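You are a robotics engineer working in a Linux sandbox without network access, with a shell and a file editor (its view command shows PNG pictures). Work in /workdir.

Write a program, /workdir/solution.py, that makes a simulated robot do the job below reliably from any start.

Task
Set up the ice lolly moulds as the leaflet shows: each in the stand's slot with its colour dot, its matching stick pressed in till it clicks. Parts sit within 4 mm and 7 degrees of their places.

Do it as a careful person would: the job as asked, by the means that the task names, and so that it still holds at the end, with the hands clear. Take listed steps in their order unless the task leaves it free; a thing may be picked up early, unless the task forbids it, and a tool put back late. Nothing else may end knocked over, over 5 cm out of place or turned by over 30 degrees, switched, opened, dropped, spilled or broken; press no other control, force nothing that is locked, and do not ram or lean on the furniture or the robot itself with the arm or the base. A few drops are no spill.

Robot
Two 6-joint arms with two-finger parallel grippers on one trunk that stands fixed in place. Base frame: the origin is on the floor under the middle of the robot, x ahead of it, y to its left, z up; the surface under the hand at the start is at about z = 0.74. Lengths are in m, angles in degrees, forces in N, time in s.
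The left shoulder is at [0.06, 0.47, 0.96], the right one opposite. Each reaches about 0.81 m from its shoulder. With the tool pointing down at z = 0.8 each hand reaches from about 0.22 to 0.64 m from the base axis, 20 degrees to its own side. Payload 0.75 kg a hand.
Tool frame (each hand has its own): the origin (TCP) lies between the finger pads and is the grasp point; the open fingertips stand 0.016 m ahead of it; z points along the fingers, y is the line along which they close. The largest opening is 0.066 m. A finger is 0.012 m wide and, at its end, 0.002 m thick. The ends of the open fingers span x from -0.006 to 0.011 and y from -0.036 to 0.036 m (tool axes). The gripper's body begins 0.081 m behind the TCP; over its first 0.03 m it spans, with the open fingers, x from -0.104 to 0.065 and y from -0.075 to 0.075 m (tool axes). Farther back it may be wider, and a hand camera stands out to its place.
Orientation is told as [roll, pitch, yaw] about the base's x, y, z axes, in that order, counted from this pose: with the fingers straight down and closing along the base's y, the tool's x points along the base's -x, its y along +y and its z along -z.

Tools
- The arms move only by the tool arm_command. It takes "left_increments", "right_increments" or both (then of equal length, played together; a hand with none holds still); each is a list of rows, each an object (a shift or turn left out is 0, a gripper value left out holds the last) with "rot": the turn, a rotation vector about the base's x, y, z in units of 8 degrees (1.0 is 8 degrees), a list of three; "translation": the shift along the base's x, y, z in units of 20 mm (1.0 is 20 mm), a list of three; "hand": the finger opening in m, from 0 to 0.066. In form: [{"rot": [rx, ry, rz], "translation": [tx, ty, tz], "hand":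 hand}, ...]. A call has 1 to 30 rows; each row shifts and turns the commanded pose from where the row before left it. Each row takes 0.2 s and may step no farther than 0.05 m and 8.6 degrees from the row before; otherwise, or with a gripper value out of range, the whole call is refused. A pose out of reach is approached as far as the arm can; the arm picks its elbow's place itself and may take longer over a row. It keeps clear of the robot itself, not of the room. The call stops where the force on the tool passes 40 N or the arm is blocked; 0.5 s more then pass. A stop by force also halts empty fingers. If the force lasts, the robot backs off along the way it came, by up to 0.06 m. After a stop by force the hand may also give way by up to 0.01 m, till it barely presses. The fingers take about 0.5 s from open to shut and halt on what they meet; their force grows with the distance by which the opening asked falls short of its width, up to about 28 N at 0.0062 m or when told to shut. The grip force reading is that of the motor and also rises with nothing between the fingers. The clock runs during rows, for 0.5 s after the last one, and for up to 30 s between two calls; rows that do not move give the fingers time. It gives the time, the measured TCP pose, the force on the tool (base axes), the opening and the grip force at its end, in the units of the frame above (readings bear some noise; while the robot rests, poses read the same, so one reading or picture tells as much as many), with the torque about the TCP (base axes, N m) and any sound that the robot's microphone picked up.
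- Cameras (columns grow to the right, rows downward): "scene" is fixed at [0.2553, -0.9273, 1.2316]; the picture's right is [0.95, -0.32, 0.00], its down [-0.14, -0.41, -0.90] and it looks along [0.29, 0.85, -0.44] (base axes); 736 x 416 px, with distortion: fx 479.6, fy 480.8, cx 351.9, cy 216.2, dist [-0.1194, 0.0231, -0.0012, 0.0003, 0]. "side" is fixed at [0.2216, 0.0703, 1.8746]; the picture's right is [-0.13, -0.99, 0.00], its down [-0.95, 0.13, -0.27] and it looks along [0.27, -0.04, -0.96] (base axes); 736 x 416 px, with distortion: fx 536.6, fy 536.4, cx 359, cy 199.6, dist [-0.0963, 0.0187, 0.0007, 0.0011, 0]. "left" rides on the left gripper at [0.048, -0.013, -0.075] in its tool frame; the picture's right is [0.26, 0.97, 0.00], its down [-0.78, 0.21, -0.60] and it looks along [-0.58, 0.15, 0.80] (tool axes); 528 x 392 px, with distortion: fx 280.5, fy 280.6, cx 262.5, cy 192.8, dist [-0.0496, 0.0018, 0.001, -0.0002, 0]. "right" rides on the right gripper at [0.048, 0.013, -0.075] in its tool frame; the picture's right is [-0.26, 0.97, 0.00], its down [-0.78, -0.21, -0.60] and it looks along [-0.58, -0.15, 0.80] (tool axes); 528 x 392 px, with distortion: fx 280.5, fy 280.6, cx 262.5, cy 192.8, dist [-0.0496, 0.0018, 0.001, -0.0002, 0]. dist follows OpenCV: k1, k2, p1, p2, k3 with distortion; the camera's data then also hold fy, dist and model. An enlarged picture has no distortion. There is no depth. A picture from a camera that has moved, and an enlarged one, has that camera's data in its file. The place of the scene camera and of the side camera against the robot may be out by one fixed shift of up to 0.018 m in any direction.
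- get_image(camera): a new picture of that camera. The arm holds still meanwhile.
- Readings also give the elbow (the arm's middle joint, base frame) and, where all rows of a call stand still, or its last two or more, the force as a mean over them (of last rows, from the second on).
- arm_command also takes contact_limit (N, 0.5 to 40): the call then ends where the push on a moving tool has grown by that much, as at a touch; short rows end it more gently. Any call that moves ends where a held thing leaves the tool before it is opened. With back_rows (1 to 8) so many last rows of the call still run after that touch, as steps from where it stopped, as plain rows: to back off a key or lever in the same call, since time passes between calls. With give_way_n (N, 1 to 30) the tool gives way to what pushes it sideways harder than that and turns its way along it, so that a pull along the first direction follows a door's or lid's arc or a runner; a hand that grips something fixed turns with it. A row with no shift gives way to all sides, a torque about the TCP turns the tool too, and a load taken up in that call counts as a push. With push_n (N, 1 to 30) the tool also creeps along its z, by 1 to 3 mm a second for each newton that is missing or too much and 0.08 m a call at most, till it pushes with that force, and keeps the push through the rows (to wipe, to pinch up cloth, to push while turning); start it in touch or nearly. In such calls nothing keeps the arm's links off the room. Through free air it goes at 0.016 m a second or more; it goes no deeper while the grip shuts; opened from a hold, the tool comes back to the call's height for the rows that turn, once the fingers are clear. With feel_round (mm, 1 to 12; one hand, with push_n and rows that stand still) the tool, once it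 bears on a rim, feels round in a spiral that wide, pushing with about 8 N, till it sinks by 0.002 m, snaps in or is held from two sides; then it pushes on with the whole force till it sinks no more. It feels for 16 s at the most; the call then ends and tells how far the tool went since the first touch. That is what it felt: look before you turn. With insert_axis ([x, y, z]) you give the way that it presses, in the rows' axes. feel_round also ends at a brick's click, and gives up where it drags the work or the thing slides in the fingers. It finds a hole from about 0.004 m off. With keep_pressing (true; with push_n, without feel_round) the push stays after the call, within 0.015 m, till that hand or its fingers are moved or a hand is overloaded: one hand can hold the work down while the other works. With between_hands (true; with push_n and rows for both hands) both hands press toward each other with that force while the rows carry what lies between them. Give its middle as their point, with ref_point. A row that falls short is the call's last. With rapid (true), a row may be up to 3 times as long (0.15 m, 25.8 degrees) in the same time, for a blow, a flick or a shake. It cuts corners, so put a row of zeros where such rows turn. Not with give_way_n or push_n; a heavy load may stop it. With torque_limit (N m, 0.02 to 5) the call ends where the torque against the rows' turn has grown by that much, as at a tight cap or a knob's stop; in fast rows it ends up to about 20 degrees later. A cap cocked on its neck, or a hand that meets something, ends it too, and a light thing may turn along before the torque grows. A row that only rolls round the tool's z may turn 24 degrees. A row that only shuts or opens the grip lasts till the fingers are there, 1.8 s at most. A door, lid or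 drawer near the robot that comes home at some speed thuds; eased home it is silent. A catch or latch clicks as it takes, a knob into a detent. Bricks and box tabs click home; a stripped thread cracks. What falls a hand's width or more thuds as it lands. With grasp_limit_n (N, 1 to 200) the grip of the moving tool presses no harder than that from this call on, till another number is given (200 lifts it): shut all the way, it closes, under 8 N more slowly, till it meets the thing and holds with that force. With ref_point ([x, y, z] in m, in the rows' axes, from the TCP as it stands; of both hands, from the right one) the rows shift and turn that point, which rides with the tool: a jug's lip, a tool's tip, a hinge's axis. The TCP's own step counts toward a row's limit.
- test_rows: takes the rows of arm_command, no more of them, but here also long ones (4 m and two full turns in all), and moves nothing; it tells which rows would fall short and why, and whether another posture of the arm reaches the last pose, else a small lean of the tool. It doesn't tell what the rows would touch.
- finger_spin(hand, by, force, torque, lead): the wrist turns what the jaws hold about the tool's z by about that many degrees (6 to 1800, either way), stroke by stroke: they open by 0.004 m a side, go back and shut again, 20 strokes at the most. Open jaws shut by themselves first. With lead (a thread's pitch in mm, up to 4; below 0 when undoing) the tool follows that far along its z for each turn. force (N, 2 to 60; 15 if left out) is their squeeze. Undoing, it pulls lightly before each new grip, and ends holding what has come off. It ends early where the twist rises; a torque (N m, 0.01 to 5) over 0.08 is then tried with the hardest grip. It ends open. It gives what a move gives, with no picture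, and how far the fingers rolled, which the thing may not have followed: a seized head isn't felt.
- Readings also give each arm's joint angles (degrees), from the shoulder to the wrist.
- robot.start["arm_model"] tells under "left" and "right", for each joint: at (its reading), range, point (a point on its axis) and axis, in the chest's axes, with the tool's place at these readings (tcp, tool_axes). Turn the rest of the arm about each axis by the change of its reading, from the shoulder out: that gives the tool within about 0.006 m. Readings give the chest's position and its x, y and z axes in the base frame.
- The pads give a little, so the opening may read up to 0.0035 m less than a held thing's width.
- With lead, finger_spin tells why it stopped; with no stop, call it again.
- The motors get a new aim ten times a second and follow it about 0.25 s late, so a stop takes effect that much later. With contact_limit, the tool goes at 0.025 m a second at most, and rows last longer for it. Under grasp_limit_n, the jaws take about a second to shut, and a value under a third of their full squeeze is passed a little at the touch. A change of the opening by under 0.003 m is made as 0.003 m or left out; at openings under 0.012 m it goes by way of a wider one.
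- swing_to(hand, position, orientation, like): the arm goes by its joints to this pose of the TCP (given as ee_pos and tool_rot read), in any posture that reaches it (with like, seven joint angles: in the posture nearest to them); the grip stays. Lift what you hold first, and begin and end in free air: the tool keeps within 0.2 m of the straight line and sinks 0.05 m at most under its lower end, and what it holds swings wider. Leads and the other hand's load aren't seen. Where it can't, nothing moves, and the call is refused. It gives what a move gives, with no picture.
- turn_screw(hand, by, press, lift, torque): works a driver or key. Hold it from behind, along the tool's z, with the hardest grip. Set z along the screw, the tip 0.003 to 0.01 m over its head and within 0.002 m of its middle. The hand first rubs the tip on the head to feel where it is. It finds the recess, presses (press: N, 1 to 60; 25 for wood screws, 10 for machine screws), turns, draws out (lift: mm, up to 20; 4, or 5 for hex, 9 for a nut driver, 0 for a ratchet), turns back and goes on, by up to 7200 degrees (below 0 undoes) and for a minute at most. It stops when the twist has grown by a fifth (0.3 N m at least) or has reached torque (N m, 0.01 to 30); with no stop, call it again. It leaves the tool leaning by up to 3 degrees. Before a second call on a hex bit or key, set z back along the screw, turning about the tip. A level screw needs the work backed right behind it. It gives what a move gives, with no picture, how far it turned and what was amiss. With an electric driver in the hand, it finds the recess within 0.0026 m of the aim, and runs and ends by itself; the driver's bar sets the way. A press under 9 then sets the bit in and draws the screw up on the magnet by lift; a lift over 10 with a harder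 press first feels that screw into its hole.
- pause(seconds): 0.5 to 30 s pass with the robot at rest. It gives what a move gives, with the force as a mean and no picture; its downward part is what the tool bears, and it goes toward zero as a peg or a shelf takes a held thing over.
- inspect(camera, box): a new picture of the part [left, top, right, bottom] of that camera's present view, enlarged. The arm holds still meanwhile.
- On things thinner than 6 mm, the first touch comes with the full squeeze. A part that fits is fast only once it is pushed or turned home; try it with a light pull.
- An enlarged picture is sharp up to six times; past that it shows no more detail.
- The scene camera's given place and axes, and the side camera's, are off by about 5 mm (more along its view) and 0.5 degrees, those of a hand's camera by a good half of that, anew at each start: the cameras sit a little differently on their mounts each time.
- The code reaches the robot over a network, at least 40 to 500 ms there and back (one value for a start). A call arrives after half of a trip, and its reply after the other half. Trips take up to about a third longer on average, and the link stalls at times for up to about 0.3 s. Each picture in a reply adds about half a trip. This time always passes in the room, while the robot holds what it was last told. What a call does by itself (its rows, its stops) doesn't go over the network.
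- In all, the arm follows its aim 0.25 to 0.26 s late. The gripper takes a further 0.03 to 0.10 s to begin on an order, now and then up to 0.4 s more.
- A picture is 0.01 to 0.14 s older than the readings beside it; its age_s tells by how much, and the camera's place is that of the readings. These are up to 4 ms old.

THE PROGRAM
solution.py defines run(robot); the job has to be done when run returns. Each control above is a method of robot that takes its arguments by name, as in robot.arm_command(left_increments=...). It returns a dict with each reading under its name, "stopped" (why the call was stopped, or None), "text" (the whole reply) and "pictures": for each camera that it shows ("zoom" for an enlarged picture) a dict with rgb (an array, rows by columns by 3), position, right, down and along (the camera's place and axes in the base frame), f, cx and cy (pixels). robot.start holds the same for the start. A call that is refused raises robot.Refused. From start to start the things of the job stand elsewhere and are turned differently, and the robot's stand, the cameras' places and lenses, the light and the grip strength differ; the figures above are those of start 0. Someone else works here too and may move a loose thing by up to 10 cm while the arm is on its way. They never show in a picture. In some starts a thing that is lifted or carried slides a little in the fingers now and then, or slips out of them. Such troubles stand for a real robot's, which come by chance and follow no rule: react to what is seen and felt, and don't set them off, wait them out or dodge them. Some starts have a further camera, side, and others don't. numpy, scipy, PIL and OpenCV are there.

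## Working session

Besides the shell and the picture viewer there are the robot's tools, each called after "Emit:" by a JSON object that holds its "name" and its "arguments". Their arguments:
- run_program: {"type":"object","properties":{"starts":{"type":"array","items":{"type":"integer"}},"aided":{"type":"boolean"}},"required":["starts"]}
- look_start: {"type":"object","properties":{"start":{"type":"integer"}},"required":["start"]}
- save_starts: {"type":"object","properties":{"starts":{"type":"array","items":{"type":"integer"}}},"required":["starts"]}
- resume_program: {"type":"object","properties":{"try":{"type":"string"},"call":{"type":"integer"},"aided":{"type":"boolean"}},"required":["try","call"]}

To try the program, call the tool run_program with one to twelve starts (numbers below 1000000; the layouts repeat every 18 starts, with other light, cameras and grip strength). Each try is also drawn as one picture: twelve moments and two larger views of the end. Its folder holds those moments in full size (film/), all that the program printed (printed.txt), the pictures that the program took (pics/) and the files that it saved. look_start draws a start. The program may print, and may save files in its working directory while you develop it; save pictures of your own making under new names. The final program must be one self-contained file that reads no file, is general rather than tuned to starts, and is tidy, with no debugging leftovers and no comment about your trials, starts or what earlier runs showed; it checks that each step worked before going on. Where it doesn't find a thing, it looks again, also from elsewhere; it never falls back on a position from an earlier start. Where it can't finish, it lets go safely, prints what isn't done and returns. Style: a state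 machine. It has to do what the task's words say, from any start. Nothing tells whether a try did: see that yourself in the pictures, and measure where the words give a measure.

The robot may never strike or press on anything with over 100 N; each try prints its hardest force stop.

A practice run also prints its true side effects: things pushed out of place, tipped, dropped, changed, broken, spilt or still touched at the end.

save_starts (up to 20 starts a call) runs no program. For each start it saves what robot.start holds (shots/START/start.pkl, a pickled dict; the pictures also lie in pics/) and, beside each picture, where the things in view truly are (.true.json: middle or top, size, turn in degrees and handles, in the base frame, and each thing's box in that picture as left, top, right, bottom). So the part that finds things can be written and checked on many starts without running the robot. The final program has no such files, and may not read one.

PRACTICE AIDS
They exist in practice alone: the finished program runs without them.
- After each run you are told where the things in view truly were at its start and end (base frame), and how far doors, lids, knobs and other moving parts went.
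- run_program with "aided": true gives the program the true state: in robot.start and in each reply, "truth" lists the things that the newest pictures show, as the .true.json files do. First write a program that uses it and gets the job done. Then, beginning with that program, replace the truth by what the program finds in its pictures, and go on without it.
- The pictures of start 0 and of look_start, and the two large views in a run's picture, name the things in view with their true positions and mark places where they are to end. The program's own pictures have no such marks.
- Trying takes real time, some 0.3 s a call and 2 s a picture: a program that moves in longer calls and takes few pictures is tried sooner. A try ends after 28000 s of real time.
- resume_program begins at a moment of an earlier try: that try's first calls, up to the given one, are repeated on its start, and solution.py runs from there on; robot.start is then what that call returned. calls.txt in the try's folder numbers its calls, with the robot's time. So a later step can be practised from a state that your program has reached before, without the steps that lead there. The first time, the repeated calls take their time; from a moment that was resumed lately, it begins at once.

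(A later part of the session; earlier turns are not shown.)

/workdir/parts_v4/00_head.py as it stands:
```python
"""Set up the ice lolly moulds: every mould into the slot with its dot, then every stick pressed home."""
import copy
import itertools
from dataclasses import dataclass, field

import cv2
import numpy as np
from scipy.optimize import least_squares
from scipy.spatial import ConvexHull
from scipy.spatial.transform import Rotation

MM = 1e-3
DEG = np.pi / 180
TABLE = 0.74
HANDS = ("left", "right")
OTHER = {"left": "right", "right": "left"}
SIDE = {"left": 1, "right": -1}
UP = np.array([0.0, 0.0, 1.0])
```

```bash
cd /workdir; python build.py final; python lint.py; wc solution.py; cat parts/00_head.py parts/50_arm.py parts/60_world.py
```

```text
dups []
no docstring: ['__init__', '__init__', '__init__']
  2476  15000 124195 solution.py
"""Set up the ice lolly moulds: every mould into the slot with its dot, then every stick pressed home.

The hands' cameras look over the table, and the arms are calibrated on the stand. Each part is then found by fitting
its shape to the pictures, picked up, regrasped on the table or from hand to hand where need be, and put in its place.
Job, at the end of this file, is the state machine that runs these steps and checks each of them.

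Lengths are in m unless mm is stated, angles in degrees. Poses are 4 x 4 matrices in the base frame; most functions
also take stacks of them.
"""
import contextlib
import copy
import itertools
from dataclasses import dataclass, field

import cv2
import numpy as np
from scipy.optimize import least_squares
from scipy.spatial import ConvexHull
from scipy.spatial.transform import Rotation

MM = 1e-3
DEG = np.pi / 180
TABLE = 0.74
HANDS = ("left", "right")
OTHER = {"left": "right", "right": "left"}
SIDE = {"left": 1, "right": -1}
UP = np.array([0.0, 0.0, 1.0])


# ---------------------------------------------------------------- calibrated arms

class Setback(Exception):
    """A step did not work; the state machine tries it anew."""


class Stopped(Setback):
    """A move ended early: on a touch, or because the held part left the fingers."""


class Arm:
    """One arm. Poses given and returned are true ones; joint angles are those that the motors read."""

    ERROR_SPREAD = np.array([1.5, 1, 1, 2.5, 2, 3, 4, 4, 3, 0.4, 0.4, 0.7, 0.7, 0.7, 0.3, 0.3, 0.3])

    def __init__(self, robot, hand):
        self.robot, self.hand = robot, hand
        self.given_mount = inverse(read_pose(robot.start, hand)) @ camera_pose(robot.start["pictures"][hand])
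        self.mount, self.mount_shifts = self.given_mount, []
        self.errors = np.zeros(len(self.ERROR_SPREAD))
        self.gains = np.ones(3)
        self.command = self.held = self.in_hand = None
        self.heard_click = False
        self.eye = Shot(robot.start["pictures"][hand])
        self.take(robot.start)

    def take(self, reply):
        self.reply = reply
        self.q = joints_near(self.hand, read_pose(reply, self.hand), read_joints(reply, self.hand))
        if np.isnan(self.q).any():
            self.q = read_joints(reply, self.hand)
        self.opening = reply[self.hand + "_opening"]
        self.heard_click |= any(sound in str(reply.get("heard")) for sound in ("snap", "click"))

    def footing(self, errors):
        base = pose(p=shoulder(self.hand))
        return nudged(base, np.r_[errors[6:11], 0]) @ inverse(base)

    def pose_at(self, q, errors=None):
        errors = self.errors if errors is None else errors
        return self.footing(errors) @ tool_pose(self.hand, q + errors[:6])

    def joints(self, T):
        return joints_for(self.hand, inverse(self.footing(self.errors)) @ T) - self.errors[:6]

    def camera_at(self, q, errors=None):
        errors = self.errors if errors is None else errors
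        return self.pose_at(q, errors) @ nudged(np.eye(4), errors[11:]) @ self.mount

    @property
    def T(self):
        return self.pose_at(self.q)

    def look(self, picture=None):
        """A picture from the hand's camera; with empty, wide open fingers it also refines the camera's mount."""
        picture = picture or self.robot.get_image(camera=self.hand)["pictures"][self.hand]
        shot = Shot(picture, self.gains)
        q = joints_near(self.hand, shot.T @ inverse(self.given_mount), self.q)
        self.q = self.q if np.isnan(q).any() else q
        if len(self.mount_shifts) < 5 and self.opening > WIDE_OPEN - 0.001:
            shot.T = self.given_mount
            fit = finger_fit(shot, WIDE_OPEN)
            if fit.support > 80:
                self.mount_shifts.append(difference(fit.T, np.eye(4)))
                self.mount = inverse(nudged(np.eye(4), np.median(self.mount_shifts, 0))) @ self.given_mount
        shot.T, shot.arm, shot.q = self.camera_at(self.q), self, self.q
        shot.screens = [faces(apply(self.T, finger)) for finger in fingers(self.opening)]
        shot.alike = grown(shot.silhouette(fingers(self.opening), self.T), 2) & (shot.value < 0.5)
        shot.blind |= shot.alike & (shot.saturation < 0.4)
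        return shot

    def sees(self, q, points, opening):
        """For each posture, which of the points the camera has in view past the fingers and their load."""
        eye = self.eye
        eye.T = inverse(self.T) @ self.camera_at(self.q)
        cover = eye.silhouette(fingers(opening))
        if self.held:
            cover |= eye.silhouette(SOLIDS[self.held.kind], self.in_hand)
        points = apply(inverse(self.pose_at(q)), points)
        hidden = sample(grown(cover, 8).astype(np.float32), eye.project(points)) > 0.5
        return eye.shows(points, 12) & ~hidden

    def balance(self, shots, white=None):
        shots = [shot for shot in shots if shot.arm is self]
        self.gains = white_balance(shots, white, self.gains)
        for shot in shots:
            blind = shot.blind
            shot.develop(self.gains)
            shot.blind |= blind

    def fix_command(self):
        """Make the commanded pose a known one, without moving."""
        q = self.q + friction_band(self.hand, self.q)[0]
        T = tool_pose(self.hand, q)
        angles = Rotation.from_matrix(T[:3, :3] @ POINTING_DOWN).as_euler("xyz", degrees=True)
        self.take(self.robot.swing_to(hand=self.hand, position=T[:3, 3].tolist(), orientation=angles.tolist(),
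                                      like=np.insert(q, 2, 0).tolist()))
        self.command = T

    def rows_to(self, q):
        """Rows that take the commanded pose to these commanded joint angles."""
        target = tool_pose(self.hand, q)
        step, self.command = difference(target, self.command), target
        count = int(max(np.linalg.norm(step[:3]) / 48, np.linalg.norm(step[3:]) / 8.4)) + 1
        return [{"translation": (step[:3] / count / 20).tolist(), "rot": (step[3:] / count / 8).tolist()}] * count

    def play(self, rows, **options):
        for first in range(0, len(rows), 30):
            self.take(self.robot.arm_command(**{self.hand + "_increments": rows[first:first + 30]}, **options))
            if self.reply["stopped"] or "out of reach" in self.reply["text"]:
                self.command = None
                raise Stopped(self.reply["stopped"] or "a pose was out of reach")

    def follow(self, legs, opening=None, **options):
        """Go through stacks of joint angles, each joint commanded ahead by what its friction holds it back."""
        if self.command is None:
            self.fix_command()
        rows, last = [], self.q
        for leg in legs:
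            way = np.clip(np.diff(np.vstack([last, leg]), axis=0) * len(leg) / 0.12, -1, 1)
            middle, half = friction_band(self.hand, leg)
            rows += [row for q in leg + middle + half * way for row in self.rows_to(q)] + [{}]
            last = leg[-1]
        if opening is not None:
            rows[0] = dict(rows[0], hand=float(opening))
        self.play(rows + [{}], **options)

    def line(self, A, B, step=10):
        """Joint angles along the straight way between two poses, step mm apart."""
        distance, angle = apart(A, B)
        count = int(max(distance / step, angle / 5)) + 1
        return self.joints(np.array([between(A, B, (k + 1) / count) for k in range(count)]))

    def glide(self, *poses, step=10, **options):
        legs = [self.line(A, B, step) for A, B in zip((self.T,) + poses, poses)]
        if any(np.isnan(leg).any() for leg in legs):
            raise Stopped("out of reach")
        self.follow(legs, **options)

    def trim(self, q, share):
        """The arm was sent to q through free air: allow from now on for that share of what it has missed by."""
        miss = difference(tool_pose(self.hand, self.q), tool_pose(self.hand, q))
        self.command = nudged(self.command, share * np.clip(miss, [-3] * 3 + [-1] * 3, [3] * 3 + [1] * 3))

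    def ease_to(self, T, away=UP):
        """Come to T from that direction in stages, so that no joint has to turn back; anew if it ends off to a side."""
        for within in (1.3, 1.8, np.inf):
            for distance, step, share in ((0.016, 10, 0), (0.007, 5, 0.45), (0, 5, 0.45)):
                stage = shifted(T, distance * away)
                self.glide(stage, step=step)
                if difference(self.T, stage)[:3] @ away > 12:
                    self.glide(shifted(self.T, 0.025 * away))
                    raise Setback("something is in the way")
                self.trim(self.joints(stage), share)
            if np.linalg.norm(np.cross(difference(self.T, T)[:3], away)) < within:
                return

    def settle(self, T):
        for within in (1.5, 2.0):
            if apart(self.T, T)[0] > within:
                self.glide(T)
                self.trim(self.joints(T), 0.45)

    def grip(self, opening, force=200):
        self.play([{"hand": float(min(opening, WIDE_OPEN))}, {}], grasp_limit_n=force)

    def press(self, T, force):
        """Command the arm beyond the pose T by what its soft joints need to press down there with that force."""
        q = self.joints(T)
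        self.follow([(q + JOINT_GIVE * joint_load(self.hand, q, [(force, 5, T[:3, 3])]))[None]])

    def relax(self):
        """Take the command back to where the arm is, so that it stops pushing."""
        if self.command is None:
            self.fix_command()
        else:
            self.play(self.rows_to(self.q + friction_band(self.hand, self.q)[0]) + [{}])

    def hold(self, part, T):
        """Note that the fingers have shut on a part that was at pose T; they turn its nearest face flat."""
        in_hand, hinge = inverse(self.T) @ T, pose(p=PINCH)
        face = max((sign * in_hand[:3, axis] for axis in (0, 1) for sign in (1, -1)), key=lambda normal: normal[1])
        turn = unit(np.cross(face, [0, 1, 0])) * np.arccos(min(face[1], 1)) / DEG
        self.held, self.in_hand = part, nudged(hinge, np.r_[0, 0, 0, turn]) @ inverse(hinge) @ in_hand
        self.in_hand[1, 3] = 0


def calibrate(arms, shots, order, stand):
    """Find the arms' errors and the stand's pose together, from the shots that show the stand. Gives that pose."""
    arms, size, slack = list(arms), len(Arm.ERROR_SPREAD), np.diag([0.5] * 3 + [0.2] * 3) ** 2

    def view_in(shot, prior, wide):
        fit = stand_fit(shot, order, stand, prior, wide)
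        information = fit.information @ np.linalg.inv(np.eye(6) + slack @ fit.information)
        values, vectors = np.linalg.eigh((information + information.T) / 2)
        return shot.q, inverse(shot.T) @ fit.T, (vectors * np.sqrt(np.abs(values))).T * (fit.support >= 70)

    def stand_at(x):
        return pose(about(2, x[-1]), (*x[-3:-1] * MM, STAND_TOP))

    def misfit(x, views):
        terms, wanted = [x[:2 * size] / np.tile(Arm.ERROR_SPREAD, 2)], stand_at(x)
        for arm, errors, (q, seen, weights) in zip(arms, x[:2 * size].reshape(2, -1), views):
            found = arm.camera_at(q, errors) @ seen
            turn = Rotation.from_matrix(found[:, :3, :3] @ wanted[:3, :3].T).as_rotvec()
            error = (weights @ np.c_[(found[:, :3, 3] - wanted[:3, 3]) / MM, turn / DEG][..., None])[..., 0]
            terms.append((error / (1 + np.square(error).sum(1, keepdims=True) / 12) ** 0.25).ravel())
        return np.concatenate(terms)

    for prior, wide in ((belief([25] * 3, [3] * 3), True), (belief([4] * 3, [1] * 3), False)):
        views = [[view_in(shot, prior, wide) for shot in shots
                  if shot.arm is arm and shot.shows(apply(stand, DOTS)).sum() >= 2] for arm in arms]
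        if not all(any(weights.any() for _, _, weights in own) for own in views):
            raise Setback("one hand has not seen the stand")
        start = np.concatenate([arm.errors for arm in arms] + [stand[:2, 3] / MM, [heading(stand[:, 0])]])
        x = least_squares(misfit, start, max_nfev=25, args=([list(map(np.array, zip(*own))) for own in views],)).x
        stand = stand_at(x)
        for arm, errors in zip(arms, x[:2 * size].reshape(2, -1)):
            arm.errors = errors
        for shot in shots:
            shot.T = shot.arm.camera_at(shot.q)
    return stand


# ---------------------------------------------------------------- what stands where, and what touches what

def shut_hand(hand):
    """The shut gripper as balls (x, y, z, radius) in the tool frame, padded more the farther they are from the tips."""
    sections, balls = np.array(FINGER_SECTIONS)[::-1], []
    for z in (14.5, 8, 0, -9, -19, -29, -40, -50, -61):
        x_from, x_to, inner, outer = (np.interp(z, sections[:, 0], column) for column in sections.T[1:])
        radius = (outer - inner) / 2
        balls += [(x, side * (inner + radius), z, radius) for side in (1, -1)
                  for x in np.linspace(x_from + 0.8 * radius, x_to - 0.8 * radius, 3)]
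    balls += [(x, y, -85, 14) for x in (-9, 9) for y in np.linspace(-64, 64, 7)]
    camera = -13 * SIDE[hand]
    balls += [(56, camera, -79, 17), (38, camera, -92, 14), (22, 0, -100, 16), (-5, 0, -110, 32), (-42, 0, -112, 28),
              (-86, -11, -115, 22), (-86, 11, -115, 22), (-72, 0, -125, 26), (0, 0, -150, 34), (0, 0, -200, 36)]
    balls = np.array(balls) * MM
    balls[:, 3] += 0.03 * np.linalg.norm(balls[:, :3] - PINCH, axis=1)
    return balls


SHUT_HANDS = {hand: shut_hand(hand) for hand in HANDS}
IN_FINGER = SHUT_HANDS["left"][:, 2] > -0.07


def hand_balls(hand, opening):
    balls = SHUT_HANDS[hand]
    return balls + np.multiply.outer(opening, np.outer(np.sign(balls[:, 1]) * IN_FINGER, [0, 0.5, 0, 0]))


def part_balls(kind):
    if kind == "mould":
        balls = [(0, y, z, 13.5 + z / 19) for y in (-8, 8) for z in (-27, -9, 9, 27)]
    else:
        balls = [(0, y, z, 4.5) for y in (-6.5, 6.5) for z in (16, 25, 34, 42)]
        balls += [(0, y, z, 2.5) for y in (-3, 3) for z in (-12, -20, -28, -36, -44)]
        balls += [(*point[:2] / MM, 6, 2.5) for point in ring(15.5, 23.5, 0, 16)] + [(0, y, 2, 5) for y in (-13, 13)]
    return np.array(balls) * MM


def placed(T, balls):
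    centres = apply(T, balls[..., :3])
    return np.concatenate([centres, np.broadcast_to(balls[..., 3:], centres.shape[:-1] + (1,))], -1)


def box(T, centre, half):
    """A box in the frame T, sizes in mm."""
    return T @ pose(p=np.array(centre) * MM), np.array(half) * MM


BENCH_TOP = box(np.eye(4), (0, 0, 700), (200, 800, 100))
BENCH = BENCH_TOP[0], BENCH_TOP[1] + 0.045


def part_boxes(kind, T):
    if kind == "mould":
        return [box(T, (0, 0, 18), (15, 23, 19.5)), box(T, (0, 0, -19), (13, 21, 18.5))]
    return [box(T, (0, 0, 27), (4.5, 11, 20)), box(T, (0, 0, 7), (17.5, 25.5, 2)),
            box(T, (0, 0, 1.5), (12, 20, 3.5)), box(T, (0, 0, -24), (2, 5.3, 23))]


def clearance(balls, boxes, floor=TABLE, enough=0.03):
    """Least gap between each set of balls and the boxes or the floor, looked at up to enough."""
    flat = balls.reshape(-1, 4)
    gaps = np.minimum(flat[:, 2] - flat[:, 3] - floor, enough)
    low, high = (flat[:, :3] - flat[:, 3:] - enough).T.copy(), (flat[:, :3] + flat[:, 3:] + enough).T.copy()
    for T, half in boxes:
        spread = np.abs(T[:3, :3]) @ half
        near = np.flatnonzero(low[2] < T[2, 3] + spread[2])
        for axis in (1, 0):
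            near = near[(low[axis, near] < T[axis, 3] + spread[axis]) & (high[axis, near] > T[axis, 3] - spread[axis])]
        out = np.abs((flat[near, :3] - T[:3, 3]) @ T[:3, :3]) - half
        distance = np.linalg.norm(np.maximum(out, 0), axis=1) + np.minimum(out.max(1), 0)
        gaps[near] = np.minimum(gaps[near], distance - flat[near, 3])
    return gaps.reshape(balls.shape[:-1]).min(-1)


def blocked(eyes, points, boxes):
    """[eye, point]: whether one of the boxes is in between. What is right round the point does not count."""
    hit = np.zeros((len(eyes), len(points)), bool)
    for T, half in boxes:
        start, end = apply(inverse(T), eyes)[:, None], apply(inverse(T), points)
        shares = [(sign * half - start) / (end - start + 1e-12) for sign in (1, -1)]
        hit |= np.maximum(np.minimum(*shares).max(-1), 0) < np.minimum(np.maximum(*shares).min(-1), 0.96)
    return hit


def gap_between(A, B):
    """Least gap between two sets of balls (or stacks of them)."""
    distance = np.linalg.norm(A[..., :, None, :3] - B[..., None, :, :3], axis=-1)
    return (distance - A[..., :, None, 3] - B[..., None, :, 3]).min((-1, -2))


def link_balls(arm, q):
    elbow, wrist = links(arm.hand, q + arm.errors[:6])[:2]
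    share = np.linspace(0.1, 1, 6)[:, None]
    centres = wrist[..., None, :] * (1 - share) + elbow[..., None, :] * share
    return np.concatenate([centres, np.full(centres.shape[:-1] + (1,), 0.04)], -1)


def arm_balls(arm, q, opening=None):
    """Gripper, forearm and whatever the gripper holds, at joint angles q."""
    balls = hand_balls(arm.hand, arm.opening if opening is None else opening)
    if arm.held:
        balls = np.vstack([balls, placed(arm.in_hand, part_balls(arm.held.kind))])
    return np.concatenate([placed(arm.pose_at(q), balls), link_balls(arm, q)], -2)


def lowest(kind, T):
    return apply(T, np.vstack(SOLIDS[kind]))[..., 2].min(-1)


def resting(kind, R, place, floor=TABLE):
    """The pose of a part that is turned by R and rests on the floor."""
    T = pose(R, np.asarray(place) * [1, 1, 0])
    return shifted(T, (floor - lowest(kind, T))[..., None] * UP)


@dataclass(eq=False)
class Part:
    """A mould or a stick. While its pose T is not known, leads are the places where it may be."""
    kind: str
    colour: str
    T: np.ndarray = None
    leads: list = field(default_factory=list)
    studied: bool = False
    seated: bool = False
    setbacks: int = 0
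    stops: int = 0
    tried: list = field(default_factory=list)

    def __str__(self):
        return f"{self.colour} {self.kind}"

    def lose(self, near):
        self.T, self.leads, self.seated = None, [near[:3, 3]], False

    def boxes(self):
        if self.T is None:
            return [box(pose(p=place), (0, 0, 0), (35, 35, 48)) for place in self.leads]
        return part_boxes(self.kind, self.T)


@dataclass
class World:
    """What is known of the table: the parts, the stand with the order of its dots, and what else is in the way."""
    parts: dict = field(default_factory=lambda: {key: Part(*key) for key in itertools.product(SOLIDS, HUES)})
    order: list = field(default_factory=list)
    stand: np.ndarray = None
    drainer: np.ndarray = None
    leaflet: np.ndarray = None
    heaps: list = field(default_factory=list)

    def goal(self, part):
        slot = self.stand @ pose(p=(SLOT_PLACES[self.order.index(part.colour)], 0, 0))
        return slot @ STICK_IN_MOULD if part.kind == "stick" else slot

    def partner(self, part):
        return self.parts["stick" if part.kind == "mould" else "mould", part.colour]

    def steps(self):
        """The leaflet's steps: three moulds, the other three, then their sticks in the same way."""
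        return [[self.parts[kind, colour] for colour in half] for kind in SOLIDS
                for half in (self.order[:3], self.order[3:])]

    def loose(self):
        return [part for part in self.parts.values() if part.T is not None and not part.seated]

    def occupied(self, place):
        return any(np.linalg.norm(part.T[:3, 3] - place) < 0.03 for part in self.parts.values() if part.T is not None)

    def move_stand(self, T):
        for part in self.parts.values():
            if part.seated:
                part.T = T @ inverse(self.stand) @ part.T
        self.stand = T

    def stand_box(self):
        return box(self.stand, (0, 0, -22), STAND_SIZE / 2 / MM)

    def drainer_boxes(self):
        if self.drainer is None:
            return []
        return [box(self.drainer, (0, 0, -2), (80, 100, 2)), box(self.drainer, (0, 98, -31), (80, 2, 31)),
                box(self.drainer, (0, -98, -31), (80, 2, 31)), box(self.drainer, (0, 0, -62), (108, 108, 4))]

    def escape(self, part):
        """The shift that brings a part out from under the drainer's top; None if it is not under it."""
        if self.drainer is not None:
            x, y, z = apply(inverse(self.drainer) @ part.T, np.vstack(SOLIDS[part.kind])).T
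            x, outward = x * np.sign(x.mean()), self.drainer[:3, 0] * np.sign(x.mean())
            if z.max() < 0.005 and ((x < 0.085) & (np.abs(y) < 0.1)).any():
                return outward * (0.088 - x.min())

    def threaded(self, T):
        """Whether a stick at this pose has its blade through a hole in the drainer's top."""
        if self.drainer is None:
            return False
        tip, flange = apply(inverse(self.drainer) @ T, [-0.04 * UP, 0.007 * UP])
        return tip[2] < -0.004 and flange[2] > 0 and (np.abs(flange[:2]) < (0.08, 0.1)).all()

    def fixtures(self):
        boxes = [box(pose(p=shoulder(hand)), (0, 0, -100), (90, 90, 160)) for hand in HANDS]
        boxes += [BENCH] + self.drainer_boxes() + self.heaps
        if self.stand is not None:
            boxes.append(self.stand_box())
        if self.leaflet is not None:
            boxes.append(box(self.leaflet @ pose(about(1, 27)), (40, 0, 150), (44, 215, 155)))
        return boxes

    def boxes(self, *without):
        return sum((part.boxes() for part in self.parts.values() if part not in without), self.fixtures())
```

Emit:
{"name": "run_program", "arguments": {"starts": [200,201,202,203,204,205,206,207]}}

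```text
start 200: the program ran to its end; ended at 978 s after 569 calls; force stops 0; side effects: none; picture: runs/036_start200/film.png
truly, at the start (base frame, m): lolly stand middle [0.495, 0.05, 0.762], turned -90.0 degrees; red lolly mould middle [0.514, 0.304, 0.785], turned 66.0 degrees; orange lolly mould middle [0.307, 0.369, 0.777], turned -68.0 degrees; yellow lolly mould middle [0.596, 0.325, 0.785], turned 51.0 degrees; green lolly mould middle [0.635, 0.406, 0.785], turned 151.0 degrees; blue lolly mould middle [0.567, 0.546, 0.777], turned 99.0 degrees; purple lolly mould middle [0.568, 0.203, 0.777], turned -4.0 degrees; red lolly stick middle [0.688, -0.285, 0.76], turned -75.0 degrees; orange lolly stick middle [0.407, -0.284, 0.76], turned 139.0 degrees; yellow lolly stick middle [0.663, -0.383, 0.759], turned 168.0 degrees; green lolly stick middle [0.414, -0.196, 0.759], turned 0.0 degrees; blue lolly stick middle [0.628, -0.111, 0.759], turned -49.0 degrees; purple lolly stick middle [0.537, -0.389, 0.76], turned 171.0 degrees; white cake box right side middle [0.368, 0.699, 0.741], turned to -0.0 degrees (shut 90.0, open 0.0); white cake box right front ear middle [0.261, 0.699, 0.741], turned to -0.0 degrees (shut 90.0, open 0.0); white cake box middle [0.368, 0.81, 0.741], turned -90.0 degrees
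truly, at the end (base frame, m): lolly stand middle [0.495, 0.05, 0.762], turned -90.0 degrees; red lolly mould middle [0.494, 0.128, 0.784], turned -90.0 degrees; orange lolly mould middle [0.495, -0.081, 0.784], turned -89.0 degrees; yellow lolly mould middle [0.494, 0.024, 0.784], turned -90.0 degrees; green lolly mould middle [0.496, 0.179, 0.784], turned 90.0 degrees; blue lolly mould middle [0.494, 0.077, 0.784], turned -90.0 degrees; purple lolly mould middle [0.495, -0.027, 0.784], turned -90.0 degrees; red lolly stick middle [0.494, 0.128, 0.817], turned 89.0 degrees; orange lolly stick middle [0.495, -0.081, 0.817], turned -89.0 degrees; yellow lolly stick middle [0.494, 0.024, 0.817], turned -91.0 degrees; green lolly stick middle [0.496, 0.179, 0.817], turned -90.0 degrees; blue lolly stick middle [0.494, 0.077, 0.817], turned -89.0 degrees; purple lolly stick middle [0.495, -0.027, 0.817], turned 89.0 degrees; folded orange t-shirt middle [0.484, -0.523, 0.771], turned -92.0 degrees; folded grey t-shirt middle [0.494, -0.523, 0.75], turned -95.0 degrees; square white board middle [0.545, 0.35, 0.744], turned -90.0 degrees
truly, parts that move: white cake box right side turns from 90 (shut) to 0 (open) degrees: -0 at the start, -0 to -0 on the way, -0 at the end; white cake box right front ear turns from 90 (shut) to 0 (open) degrees: -0 at the start, -0 to -0 on the way, -0 at the end; white cake box right lid wing turns from 90 (shut) to 0 (open) degrees: 0 at the start, 0 to 0 on the way, 0 at the end; white cake box right back ear turns from 90 (shut) to 0 (open) degrees: 0 at the start, 0 to 0 on the way, 0 at the end
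All six moulds and sticks are in place.

start 201: the program ran to its end; ended at 1245 s after 663 calls; force stops 0; side effects: none; picture: runs/036_start201/film.png
truly, at the start (base frame, m): lolly stand middle [0.495, 0.05, 0.762], turned -90.0 degrees; red lolly mould middle [0.439, 0.535, 0.777], turned 100.0 degrees; orange lolly mould middle [0.371, 0.342, 0.754], turned -162.0 degrees; yellow lolly mould middle [0.623, 0.359, 0.785], turned 107.0 degrees; green lolly mould middle [0.576, 0.211, 0.777], turned 105.0 degrees; blue lolly mould middle [0.689, 0.5, 0.777], turned -170.0 degrees; purple lolly mould middle [0.382, 0.259, 0.754], turned 172.0 degrees; red lolly stick middle [0.439, -0.188, 0.768], turned -110.0 degrees; orange lolly stick middle [0.438, -0.39, 0.758], turned 91.0 degrees; yellow lolly stick middle [0.578, -0.048, 0.767], turned -3.0 degrees; green lolly stick middle [0.652, -0.276, 0.768], turned -149.0 degrees; blue lolly stick middle [0.459, -0.258, 0.768], turned 31.0 degrees; purple lolly stick middle [0.521, -0.359, 0.803], turned -29.0 degrees; grey drainer middle [0.545, -0.25, 0.771], turned -90.0 degrees
truly, at the end (base frame, m): lolly stand middle [0.496, 0.05, 0.762], turned -90.0 degrees; red lolly mould middle [0.496, 0.128, 0.784], turned 90.0 degrees; orange lolly mould middle [0.497, -0.079, 0.784], turned 90.0 degrees; yellow lolly mould middle [0.495, 0.024, 0.784], turned 90.0 degrees; green lolly mould middle [0.495, 0.18, 0.784], turned 90.0 degrees; blue lolly mould middle [0.496, 0.077, 0.784], turned 91.0 degrees; purple lolly mould middle [0.495, -0.028, 0.784], turned 90.0 degrees; red lolly stick middle [0.496, 0.128, 0.817], turned 90.0 degrees; orange lolly stick middle [0.497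, -0.079, 0.817], turned 90.0 degrees; yellow lolly stick middle [0.495, 0.024, 0.817], turned -89.0 degrees; green lolly stick middle [0.495, 0.18, 0.817], turned 89.0 degrees; blue lolly stick middle [0.496, 0.077, 0.817], turned -89.0 degrees; purple lolly stick middle [0.495, -0.028, 0.817], turned -90.0 degrees; folded orange t-shirt middle [0.505, -0.525, 0.771], turned -89.0 degrees; folded grey t-shirt middle [0.515, -0.521, 0.75], turned -91.0 degrees; square white board middle [0.545, 0.35, 0.744], turned -90.0 degrees
truly, parts that move: white cake box right side turns from 90 (shut) to 0 (open) degrees: -0 at the start, -0 to -0 on the way, -0 at the end; white cake box right back ear turns from 90 (shut) to 0 (open) degrees: 0 at the start, 0 to 0 on the way, 0 at the end; white cake box right lid wing turns from 90 (shut) to 0 (open) degrees: 0 at the start, 0 to 0 on the way, 0 at the end
orange mould, approach: it does not lie as expected
All six moulds and sticks are in place.

start 202: the program ran to its end; ended at 1212 s after 677 calls; force stops 0; side effects: none; picture: runs/036_start202/film.png
truly, at the start (base frame, m): lolly stand middle [0.495, -0.05, 0.762], turned -90.0 degrees; red lolly mould middle [0.689, 0.254, 0.754], turned -27.0 degrees; orange lolly mould middle [0.593, 0.41, 0.777], turned 156.0 degrees; yellow lolly mould middle [0.555, 0.176, 0.785], turned -144.0 degrees; green lolly mould middle [0.545, 0.416, 0.762], turned -20.0 degrees; blue lolly mould middle [0.368, 0.158, 0.754], turned -159.0 degrees; purple lolly mould middle [0.372, 0.327, 0.754], turned -39.0 degrees; red lolly stick middle [0.399, -0.175, 0.76], turned -61.0 degrees; orange lolly stick middle [0.614, -0.128, 0.76], turned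 -9.0 degrees; yellow lolly stick middle [0.402, -0.273, 0.76], turned 127.0 degrees; green lolly stick middle [0.465, -0.503, 0.76], turned 155.0 degrees; blue lolly stick middle [0.618, -0.395, 0.768], turned -165.0 degrees; purple lolly stick middle [0.674, -0.339, 0.759], turned -165.0 degrees; square white board middle [0.529, 0.247, 0.744], turned -91.0 degrees; grey drainer middle [0.545, -0.35, 0.771], turned -90.0 degrees
truly, at the end (base frame, m): lolly stand middle [0.498, -0.049, 0.762], turned -90.0 degrees; red lolly mould middle [0.499, 0.029, 0.784], turned 90.0 degrees; orange lolly mould middle [0.499, -0.178, 0.784], turned 90.0 degrees; yellow lolly mould middle [0.498, -0.075, 0.784], turned -90.0 degrees; green lolly mould middle [0.499, 0.08, 0.784], turned -90.0 degrees; blue lolly mould middle [0.499, -0.024, 0.784], turned 90.0 degrees; purple lolly mould middle [0.497, -0.128, 0.784], turned 90.0 degrees; red lolly stick middle [0.499, 0.029, 0.817], turned -89.0 degrees; orange lolly stick middle [0.499, -0.178, 0.817], turned 90.0 degrees; yellow lolly stick middle [0.498, -0.075, 0.817], turned -90.0 degrees; green lolly stick middle [0.499, 0.08, 0.817], turned -91.0 degrees; blue lolly stick middle [0.499, -0.024, 0.817], turned -89.0 degrees; purple lolly stick middle [0.497, -0.128, 0.817], turned -90.0 degrees; grey drainer middle [0.545, -0.35, 0.771], turned -90.0 degrees; white cake box right side middle [0.368, 0.599, 0.741], turned to -0.0 degrees (shut 90.0, open 0.0); white cake box right front ear middle [0.261, 0.599, 0.741], turned to -0.0 degrees (shut 90.0, open 0.0)
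truly, parts that move: white cake box right lid wing turns from 90 (shut) to 0 (open) degrees: 0 at the start, 0 to 0 on the way, 0 at the end; white cake box right back ear turns from 90 (shut) to 0 (open) degrees: 0 at the start, 0 to 0 on the way, 0 at the end; white cake box right side turns from 90 (shut) to 0 (open) degrees: -0 at the start, -0 to -0 on the way, -0 at the end; white cake box right front ear turns from 90 (shut) to 0 (open) degrees: -0 at the start, -0 to -0 on the way, -0 at the end; white cake box lid turns from 90 (shut) to 0 (open) degrees: 0 at the start, 0 to 0 on the way, 0 at the end
All six moulds and sticks are in place.

start 203: the program ran to its end; ended at 963 s after 575 calls; force stops 0; side effects: none; picture: runs/036_start203/film.png
truly, at the start (base frame, m): lolly stand middle [0.456, -0.053, 0.762], turned -82.0 degrees; red lolly mould middle [0.58, 0.189, 0.785], turned 26.0 degrees; orange lolly mould middle [0.618, 0.103, 0.777], turned -73.0 degrees; yellow lolly mould middle [0.452, 0.173, 0.785], turned 93.0 degrees; green lolly mould middle [0.33, 0.158, 0.777], turned -126.0 degrees; blue lolly mould middle [0.312, 0.304, 0.777], turned -148.0 degrees; purple lolly mould middle [0.446, 0.446, 0.777], turned 73.0 degrees; red lolly stick middle [0.687, -0.334, 0.76], turned -70.0 degrees; orange lolly stick middle [0.555, -0.027, 0.76], turned 37.0 degrees; yellow lolly stick middle [0.441, -0.496, 0.76], turned 140.0 degrees; green lolly stick middle [0.403, -0.355, 0.76], turned -158.0 degrees; blue lolly stick middle [0.498, -0.362, 0.804], turned -91.0 degrees; purple lolly stick middle [0.677, -0.466, 0.76], turned 19.0 degrees; square white board middle [0.545, 0.25, 0.744], turned -90.0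 degrees; grey drainer middle [0.546, -0.363, 0.771], turned -91.0 degrees
truly, at the end (base frame, m): lolly stand middle [0.456, -0.053, 0.762], turned -82.0 degrees; red lolly mould middle [0.446, 0.024, 0.784], turned -83.0 degrees; orange lolly mould middle [0.475, -0.181, 0.784], turned -82.0 degrees; yellow lolly mould middle [0.459, -0.079, 0.784], turned 97.0 degrees; green lolly mould middle [0.44, 0.076, 0.784], turned -82.0 degrees; blue lolly mould middle [0.453, -0.026, 0.784], turned -82.0 degrees; purple lolly mould middle [0.468, -0.129, 0.784], turned 98.0 degrees; red lolly stick middle [0.446, 0.024, 0.817], turned 98.0 degrees; orange lolly stick middle [0.475, -0.181, 0.817], turned 98.0 degrees; yellow lolly stick middle [0.459, -0.079, 0.817], turned -82.0 degrees; green lolly stick middle [0.44, 0.076, 0.817], turned -82.0 degrees; blue lolly stick middle [0.453, -0.026, 0.817], turned -83.0 degrees; purple lolly stick middle [0.468, -0.129, 0.817], turned 98.0 degrees; grey drainer middle [0.547, -0.36, 0.771], turned -91.0 degrees; white cake box right side middle [0.368, 0.599, 0.741], turned to -0.0 degrees (shut 90.0, open 0.0); white cake box right front ear middle [0.261, 0.6, 0.741], turned to -0.0 degrees (shut 90.0, open 0.0)
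truly, parts that move: white cake box right lid wing turns from 90 (shut) to 0 (open) degrees: 0 at the start, 0 to 0 on the way, 0 at the end; white cake box right back ear turns from 90 (shut) to 0 (open) degrees: 0 at the start, 0 to 0 on the way, 0 at the end; white cake box right side turns from 90 (shut) to 0 (open) degrees: -0 at the start, -0 to -0 on the way, -0 at the end; white cake box right front ear turns from 90 (shut) to 0 (open) degrees: -0 at the start, -0 to -0 on the way, -0 at the end
All six moulds and sticks are in place.

start 204: the program ran to its end; ended at 1071 s after 619 calls; force stops 0; side effects: none; picture: runs/036_start204/film.png
truly, at the start (base frame, m): lolly stand middle [0.486, 0.054, 0.762], turned -90.0 degrees; red lolly mould middle [0.477, 0.371, 0.785], turned -45.0 degrees; orange lolly mould middle [0.419, 0.51, 0.777], turned 112.0 degrees; yellow lolly mould middle [0.457, 0.296, 0.785], turned 115.0 degrees; green lolly mould middle [0.689, 0.483, 0.754], turned 53.0 degrees; blue lolly mould middle [0.748, 0.407, 0.777], turned -39.0 degrees; purple lolly mould middle [0.534, 0.264, 0.785], turned -122.0 degrees; red lolly stick middle [0.577, -0.039, 0.76], turned 158.0 degrees; orange lolly stick middle [0.402, -0.303, 0.76], turned -135.0 degrees; yellow lolly stick middle [0.558, -0.399, 0.76], turned -25.0 degrees; green lolly stick middle [0.383, -0.112, 0.76], turned 157.0 degrees; blue lolly stick middle [0.441, -0.195, 0.768], turned 4.0 degrees; purple lolly stick middle [0.638, -0.336, 0.768], turned -124.0 degrees; square white board middle [0.545, 0.35, 0.744], turned -90.0 degrees; grey drainer middle [0.535, -0.246, 0.771], turned -90.0 degrees
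truly, at the end (base frame, m): lolly stand middle [0.485, 0.054, 0.762], turned -91.0 degrees; red lolly mould middle [0.487, 0.132, 0.784], turned -91.0 degrees; orange lolly mould middle [0.485, -0.075, 0.784], turned 89.0 degrees; yellow lolly mould middle [0.484, 0.028, 0.784], turned 90.0 degrees; green lolly mould middle [0.487, 0.184, 0.784], turned -91.0 degrees; blue lolly mould middle [0.485, 0.08, 0.784], turned -91.0 degrees; purple lolly mould middle [0.485, -0.024, 0.784], turned -91.0 degrees; red lolly stick middle [0.487, 0.132, 0.817], turned 89.0 degrees; orange lolly stick middle [0.485, -0.075, 0.817], turned -91.0 degrees; yellow lolly stick middle [0.484, 0.028, 0.817], turned -90.0 degrees; green lolly stick middle [0.487, 0.184, 0.817], turned -91.0 degrees; blue lolly stick middle [0.485, 0.08, 0.817], turned -90.0 degrees; purple lolly stick middle [0.485, -0.024, 0.817], turned 90.0 degrees; folded orange t-shirt middle [0.505, -0.525, 0.771], turned -89.0 degrees; folded grey t-shirt middle [0.515, -0.521, 0.75], turned -91.0 degrees; square white board middle [0.545, 0.35, 0.744], turned -90.0 degrees
truly, parts that move: white cake box right side turns from 90 (shut) to 0 (open) degrees: -0 at the start, -0 to -0 on the way, -0 at the end; white cake box right front ear turns from 90 (shut) to 0 (open) degrees: -0 at the start, -0 to -0 on the way, -0 at the end; white cake box right lid wing turns from 90 (shut) to 0 (open) degrees: 0 at the start, 0 to 0 on the way, 0 at the end; white cake box right back ear turns from 90 (shut) to 0 (open) degrees: 0 at the start, 0 to 0 on the way, 0 at the end
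yellow stick, hand_over: stopped in row 14 (right hand): the held thing left the tool; the commanded pose is now the measured one
All six moulds and sticks are in place.

start 205: the program ran to its end; ended at 1183 s after 662 calls; force stops 0; side effects: none; picture: runs/036_start205/film.png
truly, at the start (base frame, m): lolly stand middle [0.494, 0.046, 0.762], turned -88.0 degrees; red lolly mould middle [0.615, 0.585, 0.777], turned -120.0 degrees; orange lolly mould middle [0.606, 0.342, 0.785], turned -124.0 degrees; yellow lolly mould middle [0.38, 0.459, 0.777], turned -48.0 degrees; green lolly mould middle [0.646, 0.511, 0.754], turned 83.0 degrees; blue lolly mould middle [0.55, 0.254, 0.785], turned 96.0 degrees; purple lolly mould middle [0.386, 0.28, 0.754], turned 0.0 degrees; red lolly stick middle [0.638, -0.294, 0.768], turned -121.0 degrees; orange lolly stick middle [0.421, -0.19, 0.76], turned 174.0 degrees; yellow lolly stick middle [0.421, -0.302, 0.76], turned 163.0 degrees; green lolly stick middle [0.595, -0.096, 0.759], turned -80.0 degrees; blue lolly stick middle [0.558, -0.383, 0.764], turned -158.0 degrees; purple lolly stick middle [0.578, 0.032, 0.76], turned 151.0 degrees; grey drainer middle [0.545, -0.25, 0.771], turned -90.0 degrees; square white board middle [0.545, 0.35, 0.744], turned -90.0 degrees
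truly, at the end (base frame, m): lolly stand middle [0.494, 0.045, 0.762], turned -88.0 degrees; red lolly mould middle [0.491, 0.122, 0.784], turned 92.0 degrees; orange lolly mould middle [0.5, -0.084, 0.784], turned -87.0 degrees; yellow lolly mould middle [0.494, 0.019, 0.784], turned 93.0 degrees; green lolly mould middle [0.488, 0.176, 0.784], turned -87.0 degrees; blue lolly mould middle [0.492, 0.07, 0.784], turned 92.0 degrees; purple lolly mould middle [0.497, -0.032, 0.784], turned -87.0 degrees; red lolly stick middle [0.491, 0.122, 0.817], turned 92.0 degrees; orange lolly stick middle [0.5, -0.084, 0.817], turned 92.0 degrees; yellow lolly stick middle [0.494, 0.019, 0.817], turned -88.0 degrees; green lolly stick middle [0.488, 0.176, 0.817], turned -88.0 degrees; blue lolly stick middle [0.492, 0.07, 0.817], turned -88.0 degrees; purple lolly stick middle [0.497, -0.032, 0.817], turned -88.0 degrees; folded orange t-shirt middle [0.505, -0.524, 0.771], turned -89.0 degrees; folded grey t-shirt middle [0.515, -0.52, 0.75], turned -91.0 degrees; square white board middle [0.545, 0.35, 0.744], turned -90.0 degrees
truly, parts that move: white cake box right side turns from 90 (shut) to 0 (open) degrees: -0 at the start, -0 to -0 on the way, -0 at the end; white cake box right front ear turns from 90 (shut) to 0 (open) degrees: -0 at the start, -0 to -0 on the way, -0 at the end; white cake box right lid wing turns from 90 (shut) to 0 (open) degrees: 0 at the start, 0 to 0 on the way, 0 at the end; white cake box right back ear turns from 90 (shut) to 0 (open) degrees: 0 at the start, 0 to 0 on the way, 0 at the end; white cake box lid turns from 90 (shut) to 0 (open) degrees: 0 at the start, 0 to 0 on the way, 0 at the end
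purple mould, approach: it does not lie as expected
All six moulds and sticks are in place.

start 206: the program ran to its end; ended at 1159 s after 582 calls; force stops 0; side effects: none; picture: runs/036_start206/film.png
truly, at the start (base frame, m): lolly stand middle [0.48, 0.098, 0.762], turned -88.0 degrees; red lolly mould middle [0.517, 0.617, 0.777], turned 89.0 degrees; orange lolly mould middle [0.592, 0.599, 0.777], turned -7.0 degrees; yellow lolly mould middle [0.585, 0.416, 0.785], turned -24.0 degrees; green lolly mould middle [0.579, 0.256, 0.777], turned -152.0 degrees; blue lolly mould middle [0.701, 0.402, 0.754], turned 35.0 degrees; purple lolly mould middle [0.461, 0.314, 0.785], turned -155.0 degrees; red lolly stick middle [0.649, -0.214, 0.768], turned -95.0 degrees; orange lolly stick middle [0.58, -0.053, 0.76], turned 159.0 degrees; yellow lolly stick middle [0.579, -0.357, 0.76], turned 139.0 degrees; green lolly stick middle [0.409, -0.178, 0.764], turned -106.0 degrees; blue lolly stick middle [0.565, 0.117, 0.76], turned 158.0 degrees; purple lolly stick middle [0.683, -0.3, 0.76], turned -41.0 degrees; grey drainer middle [0.545, -0.2, 0.771], turned -90.0 degrees; square white board middle [0.545, 0.4, 0.744], turned -90.0 degrees
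truly, at the end (base frame, m): lolly stand middle [0.472, 0.098, 0.762], turned -91.0 degrees; red lolly mould middle [0.474, 0.175, 0.784], turned -91.0 degrees; orange lolly mould middle [0.471, -0.032, 0.784], turned -90.0 degrees; yellow lolly mould middle [0.472, 0.072, 0.784], turned -90.0 degrees; green lolly mould middle [0.474, 0.227, 0.784], turned -91.0 degrees; blue lolly mould middle [0.473, 0.123, 0.784], turned -90.0 degrees; purple lolly mould middle [0.472, 0.019, 0.784], turned -91.0 degrees; red lolly stick middle [0.474, 0.175, 0.817], turned 89.0 degrees; orange lolly stick middle [0.471, -0.032, 0.817], turned 89.0 degrees; yellow lolly stick middle [0.472, 0.072, 0.817], turned 90.0 degrees; green lolly stick middle [0.474, 0.227, 0.817], turned -91.0 degrees; blue lolly stick middle [0.473, 0.123, 0.817], turned -91.0 degrees; purple lolly stick middle [0.472, 0.019, 0.817], turned -91.0 degrees; folded orange t-shirt middle [0.498, -0.48, 0.771], turned -86.0 degrees; folded grey t-shirt middle [0.51, -0.473, 0.75], turned -90.0 degrees; square white board middle [0.545, 0.4, 0.744], turned -90.0 degrees
truly, parts that move: white cake box right back ear turns from 90 (shut) to 0 (open) degrees: 0 at the start, 0 to 0 on the way, 0 at the end; white cake box right lid wing turns from 90 (shut) to 0 (open) degrees: 0 at the start, 0 to 0 on the way, 0 at the end; white cake box right side turns from 90 (shut) to 0 (open) degrees: -0 at the start, -0 to -0 on the way, -0 at the end
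All six moulds and sticks are in place.

start 207: the program ran to its end; ended at 1223 s after 619 calls; force stops 0; side effects: none; picture: runs/036_start207/film.png
truly, at the start (base frame, m): lolly stand middle [0.486, -0.053, 0.762], turned -85.0 degrees; red lolly mould middle [0.475, 0.422, 0.777], turned 96.0 degrees; orange lolly mould middle [0.371, 0.352, 0.754], turned -17.0 degrees; yellow lolly mould middle [0.61, 0.257, 0.785], turned 106.0 degrees; green lolly mould middle [0.55, 0.318, 0.785], turned 119.0 degrees; blue lolly mould middle [0.374, 0.158, 0.777], turned -51.0 degrees; purple lolly mould middle [0.508, 0.204, 0.785], turned 128.0 degrees; red lolly stick middle [0.647, -0.453, 0.76], turned -84.0 degrees; orange lolly stick middle [0.374, -0.269, 0.764], turned -100.0 degrees; yellow lolly stick middle [0.636, -0.349, 0.759], turned -148.0 degrees; green lolly stick middle [0.375, -0.403, 0.759], turned -15.0 degrees; blue lolly stick middle [0.457, -0.486, 0.76], turned -39.0 degrees; purple lolly stick middle [0.612, -0.06, 0.76], turned -115.0 degrees; square white board middle [0.545, 0.25, 0.744], turned -90.0 degrees
truly, at the end (base frame, m): lolly stand middle [0.485, -0.053, 0.762], turned -86.0 degrees; red lolly mould middle [0.479, 0.024, 0.784], turned 95.0 degrees; orange lolly mould middle [0.495, -0.182, 0.784], turned -86.0 degrees; yellow lolly mould middle [0.487, -0.078, 0.784], turned 94.0 degrees; green lolly mould middle [0.476, 0.076, 0.784], turned 94.0 degrees; blue lolly mould middle [0.483, -0.027, 0.784], turned -86.0 degrees; purple lolly mould middle [0.49, -0.13, 0.784], turned 94.0 degrees; red lolly stick middle [0.479, 0.024, 0.817], turned 95.0 degrees; orange lolly stick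 middle [0.495, -0.182, 0.817], turned 94.0 degrees; yellow lolly stick middle [0.487, -0.078, 0.817], turned 94.0 degrees; green lolly stick middle [0.476, 0.076, 0.817], turned 94.0 degrees; blue lolly stick middle [0.483, -0.027, 0.817], turned -85.0 degrees; purple lolly stick middle [0.49, -0.13, 0.817], turned 94.0 degrees; grey drainer middle [0.506, -0.348, 0.771], turned -91.0 degrees; white cake box right side middle [0.368, 0.599, 0.741], turned to -0.0 degrees (shut 90.0, open 0.0); white cake box right front ear middle [0.261, 0.6, 0.741], turned to -0.0 degrees (shut 90.0, open 0.0)
truly, parts that move: white cake box right side turns from 90 (shut) to 0 (open) degrees: -0 at the start, -0 to -0 on the way, -0 at the end; white cake box right front ear turns from 90 (shut) to 0 (open) degrees: -0 at the start, -0 to -0 on the way, -0 at the end; white cake box right back ear turns from 90 (shut) to 0 (open) degrees: 0 at the start, 0 to 0 on the way, 0 at the end; white cake box right lid wing turns from 90 (shut) to 0 (open) degrees: 0 at the start, 0 to 0 on the way, 0 at the end
red stick, press: it does not click
All six moulds and sticks are in place.
```

```bash
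cd /workdir; ls runs/036_start207 | head -20; cat runs/036_start207/printed.txt; grep -n -i "snap\|click\|thud\|left the tool" runs/036_start207/calls.txt | cut -c1-220 | head -20; echo; grep -n -i "snap\|click\|thud\|left the tool" runs/036_start204/calls.txt | cut -c1-220 | head; head -c 600 runs/036_start207/calls.txt; cat t39.py
```

```text
calls.txt
film
film.png
pics
printed.txt
solution.py
red stick, press: it does not click
All six moulds and sticks are in place.

1 1.0 s swing_to
2 4.2 s arm_command
3 5.3 s swing_to
4 9.3 s arm_command
5 9.7 s get_image
6 12.7 s arm_command
7 13.1 s get_image
8 15.2 s arm_command
9 15.5 s get_image
10 17.8 s arm_command
11 18.1 s get_image
12 20.5 s arm_command
13 20.9 s get_image
14 23.3 s arm_command
15 23.7 s get_image
16 25.9 s arm_command
17 26.3 s get_image
18 29.0 s arm_command
19 29.4 s get_image
20 33.4 s arm_command
21 33.8 s get_image
22 36.5 s arm_command
23 36.9 s get_image
24 40.3 s arm_command
25 44.7 s arm_command
26 45.1 s get_image
27 48.0 s arm_command
28 48.4 s get_image
29 50.6 s arm_command
30 50.from off import *
# untouched parts that jump: distance to both tools at the time
for run in sys.argv[1:]:
  for d in sorted(glob.glob(f'/workdir/runs/{run}*')):
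    LOG,C=pickle.load(open(d+'/log.pkl','rb')); last={}; tools=[]
    for i,(n,k,r) in enumerate(LOG):
        tools.append([r[h+'_ee_pos'] for h in HANDS] if 'left_ee_pos' in r else tools[-1])
        for t in r.get('truth',[]):
            if 'centre' not in t: continue
            c=np.array(t['centre']); 
            if t['name'] in last:
                j,c0=last[t['name']]; near=np.linalg.norm(np.array(tools[j:i+1])-c0,axis=-1).min()
                if np.linalg.norm(c-c0)>.006 and (near>.075 or 'lolly m' not in t['name'] and 'lolly sti' not in t['name']): print(d[-11:],j,i,t['name'],((c-c0)*1e3).round(),f'near {near*1e3:.0f}')
            last[t['name']]=(i,c)
```

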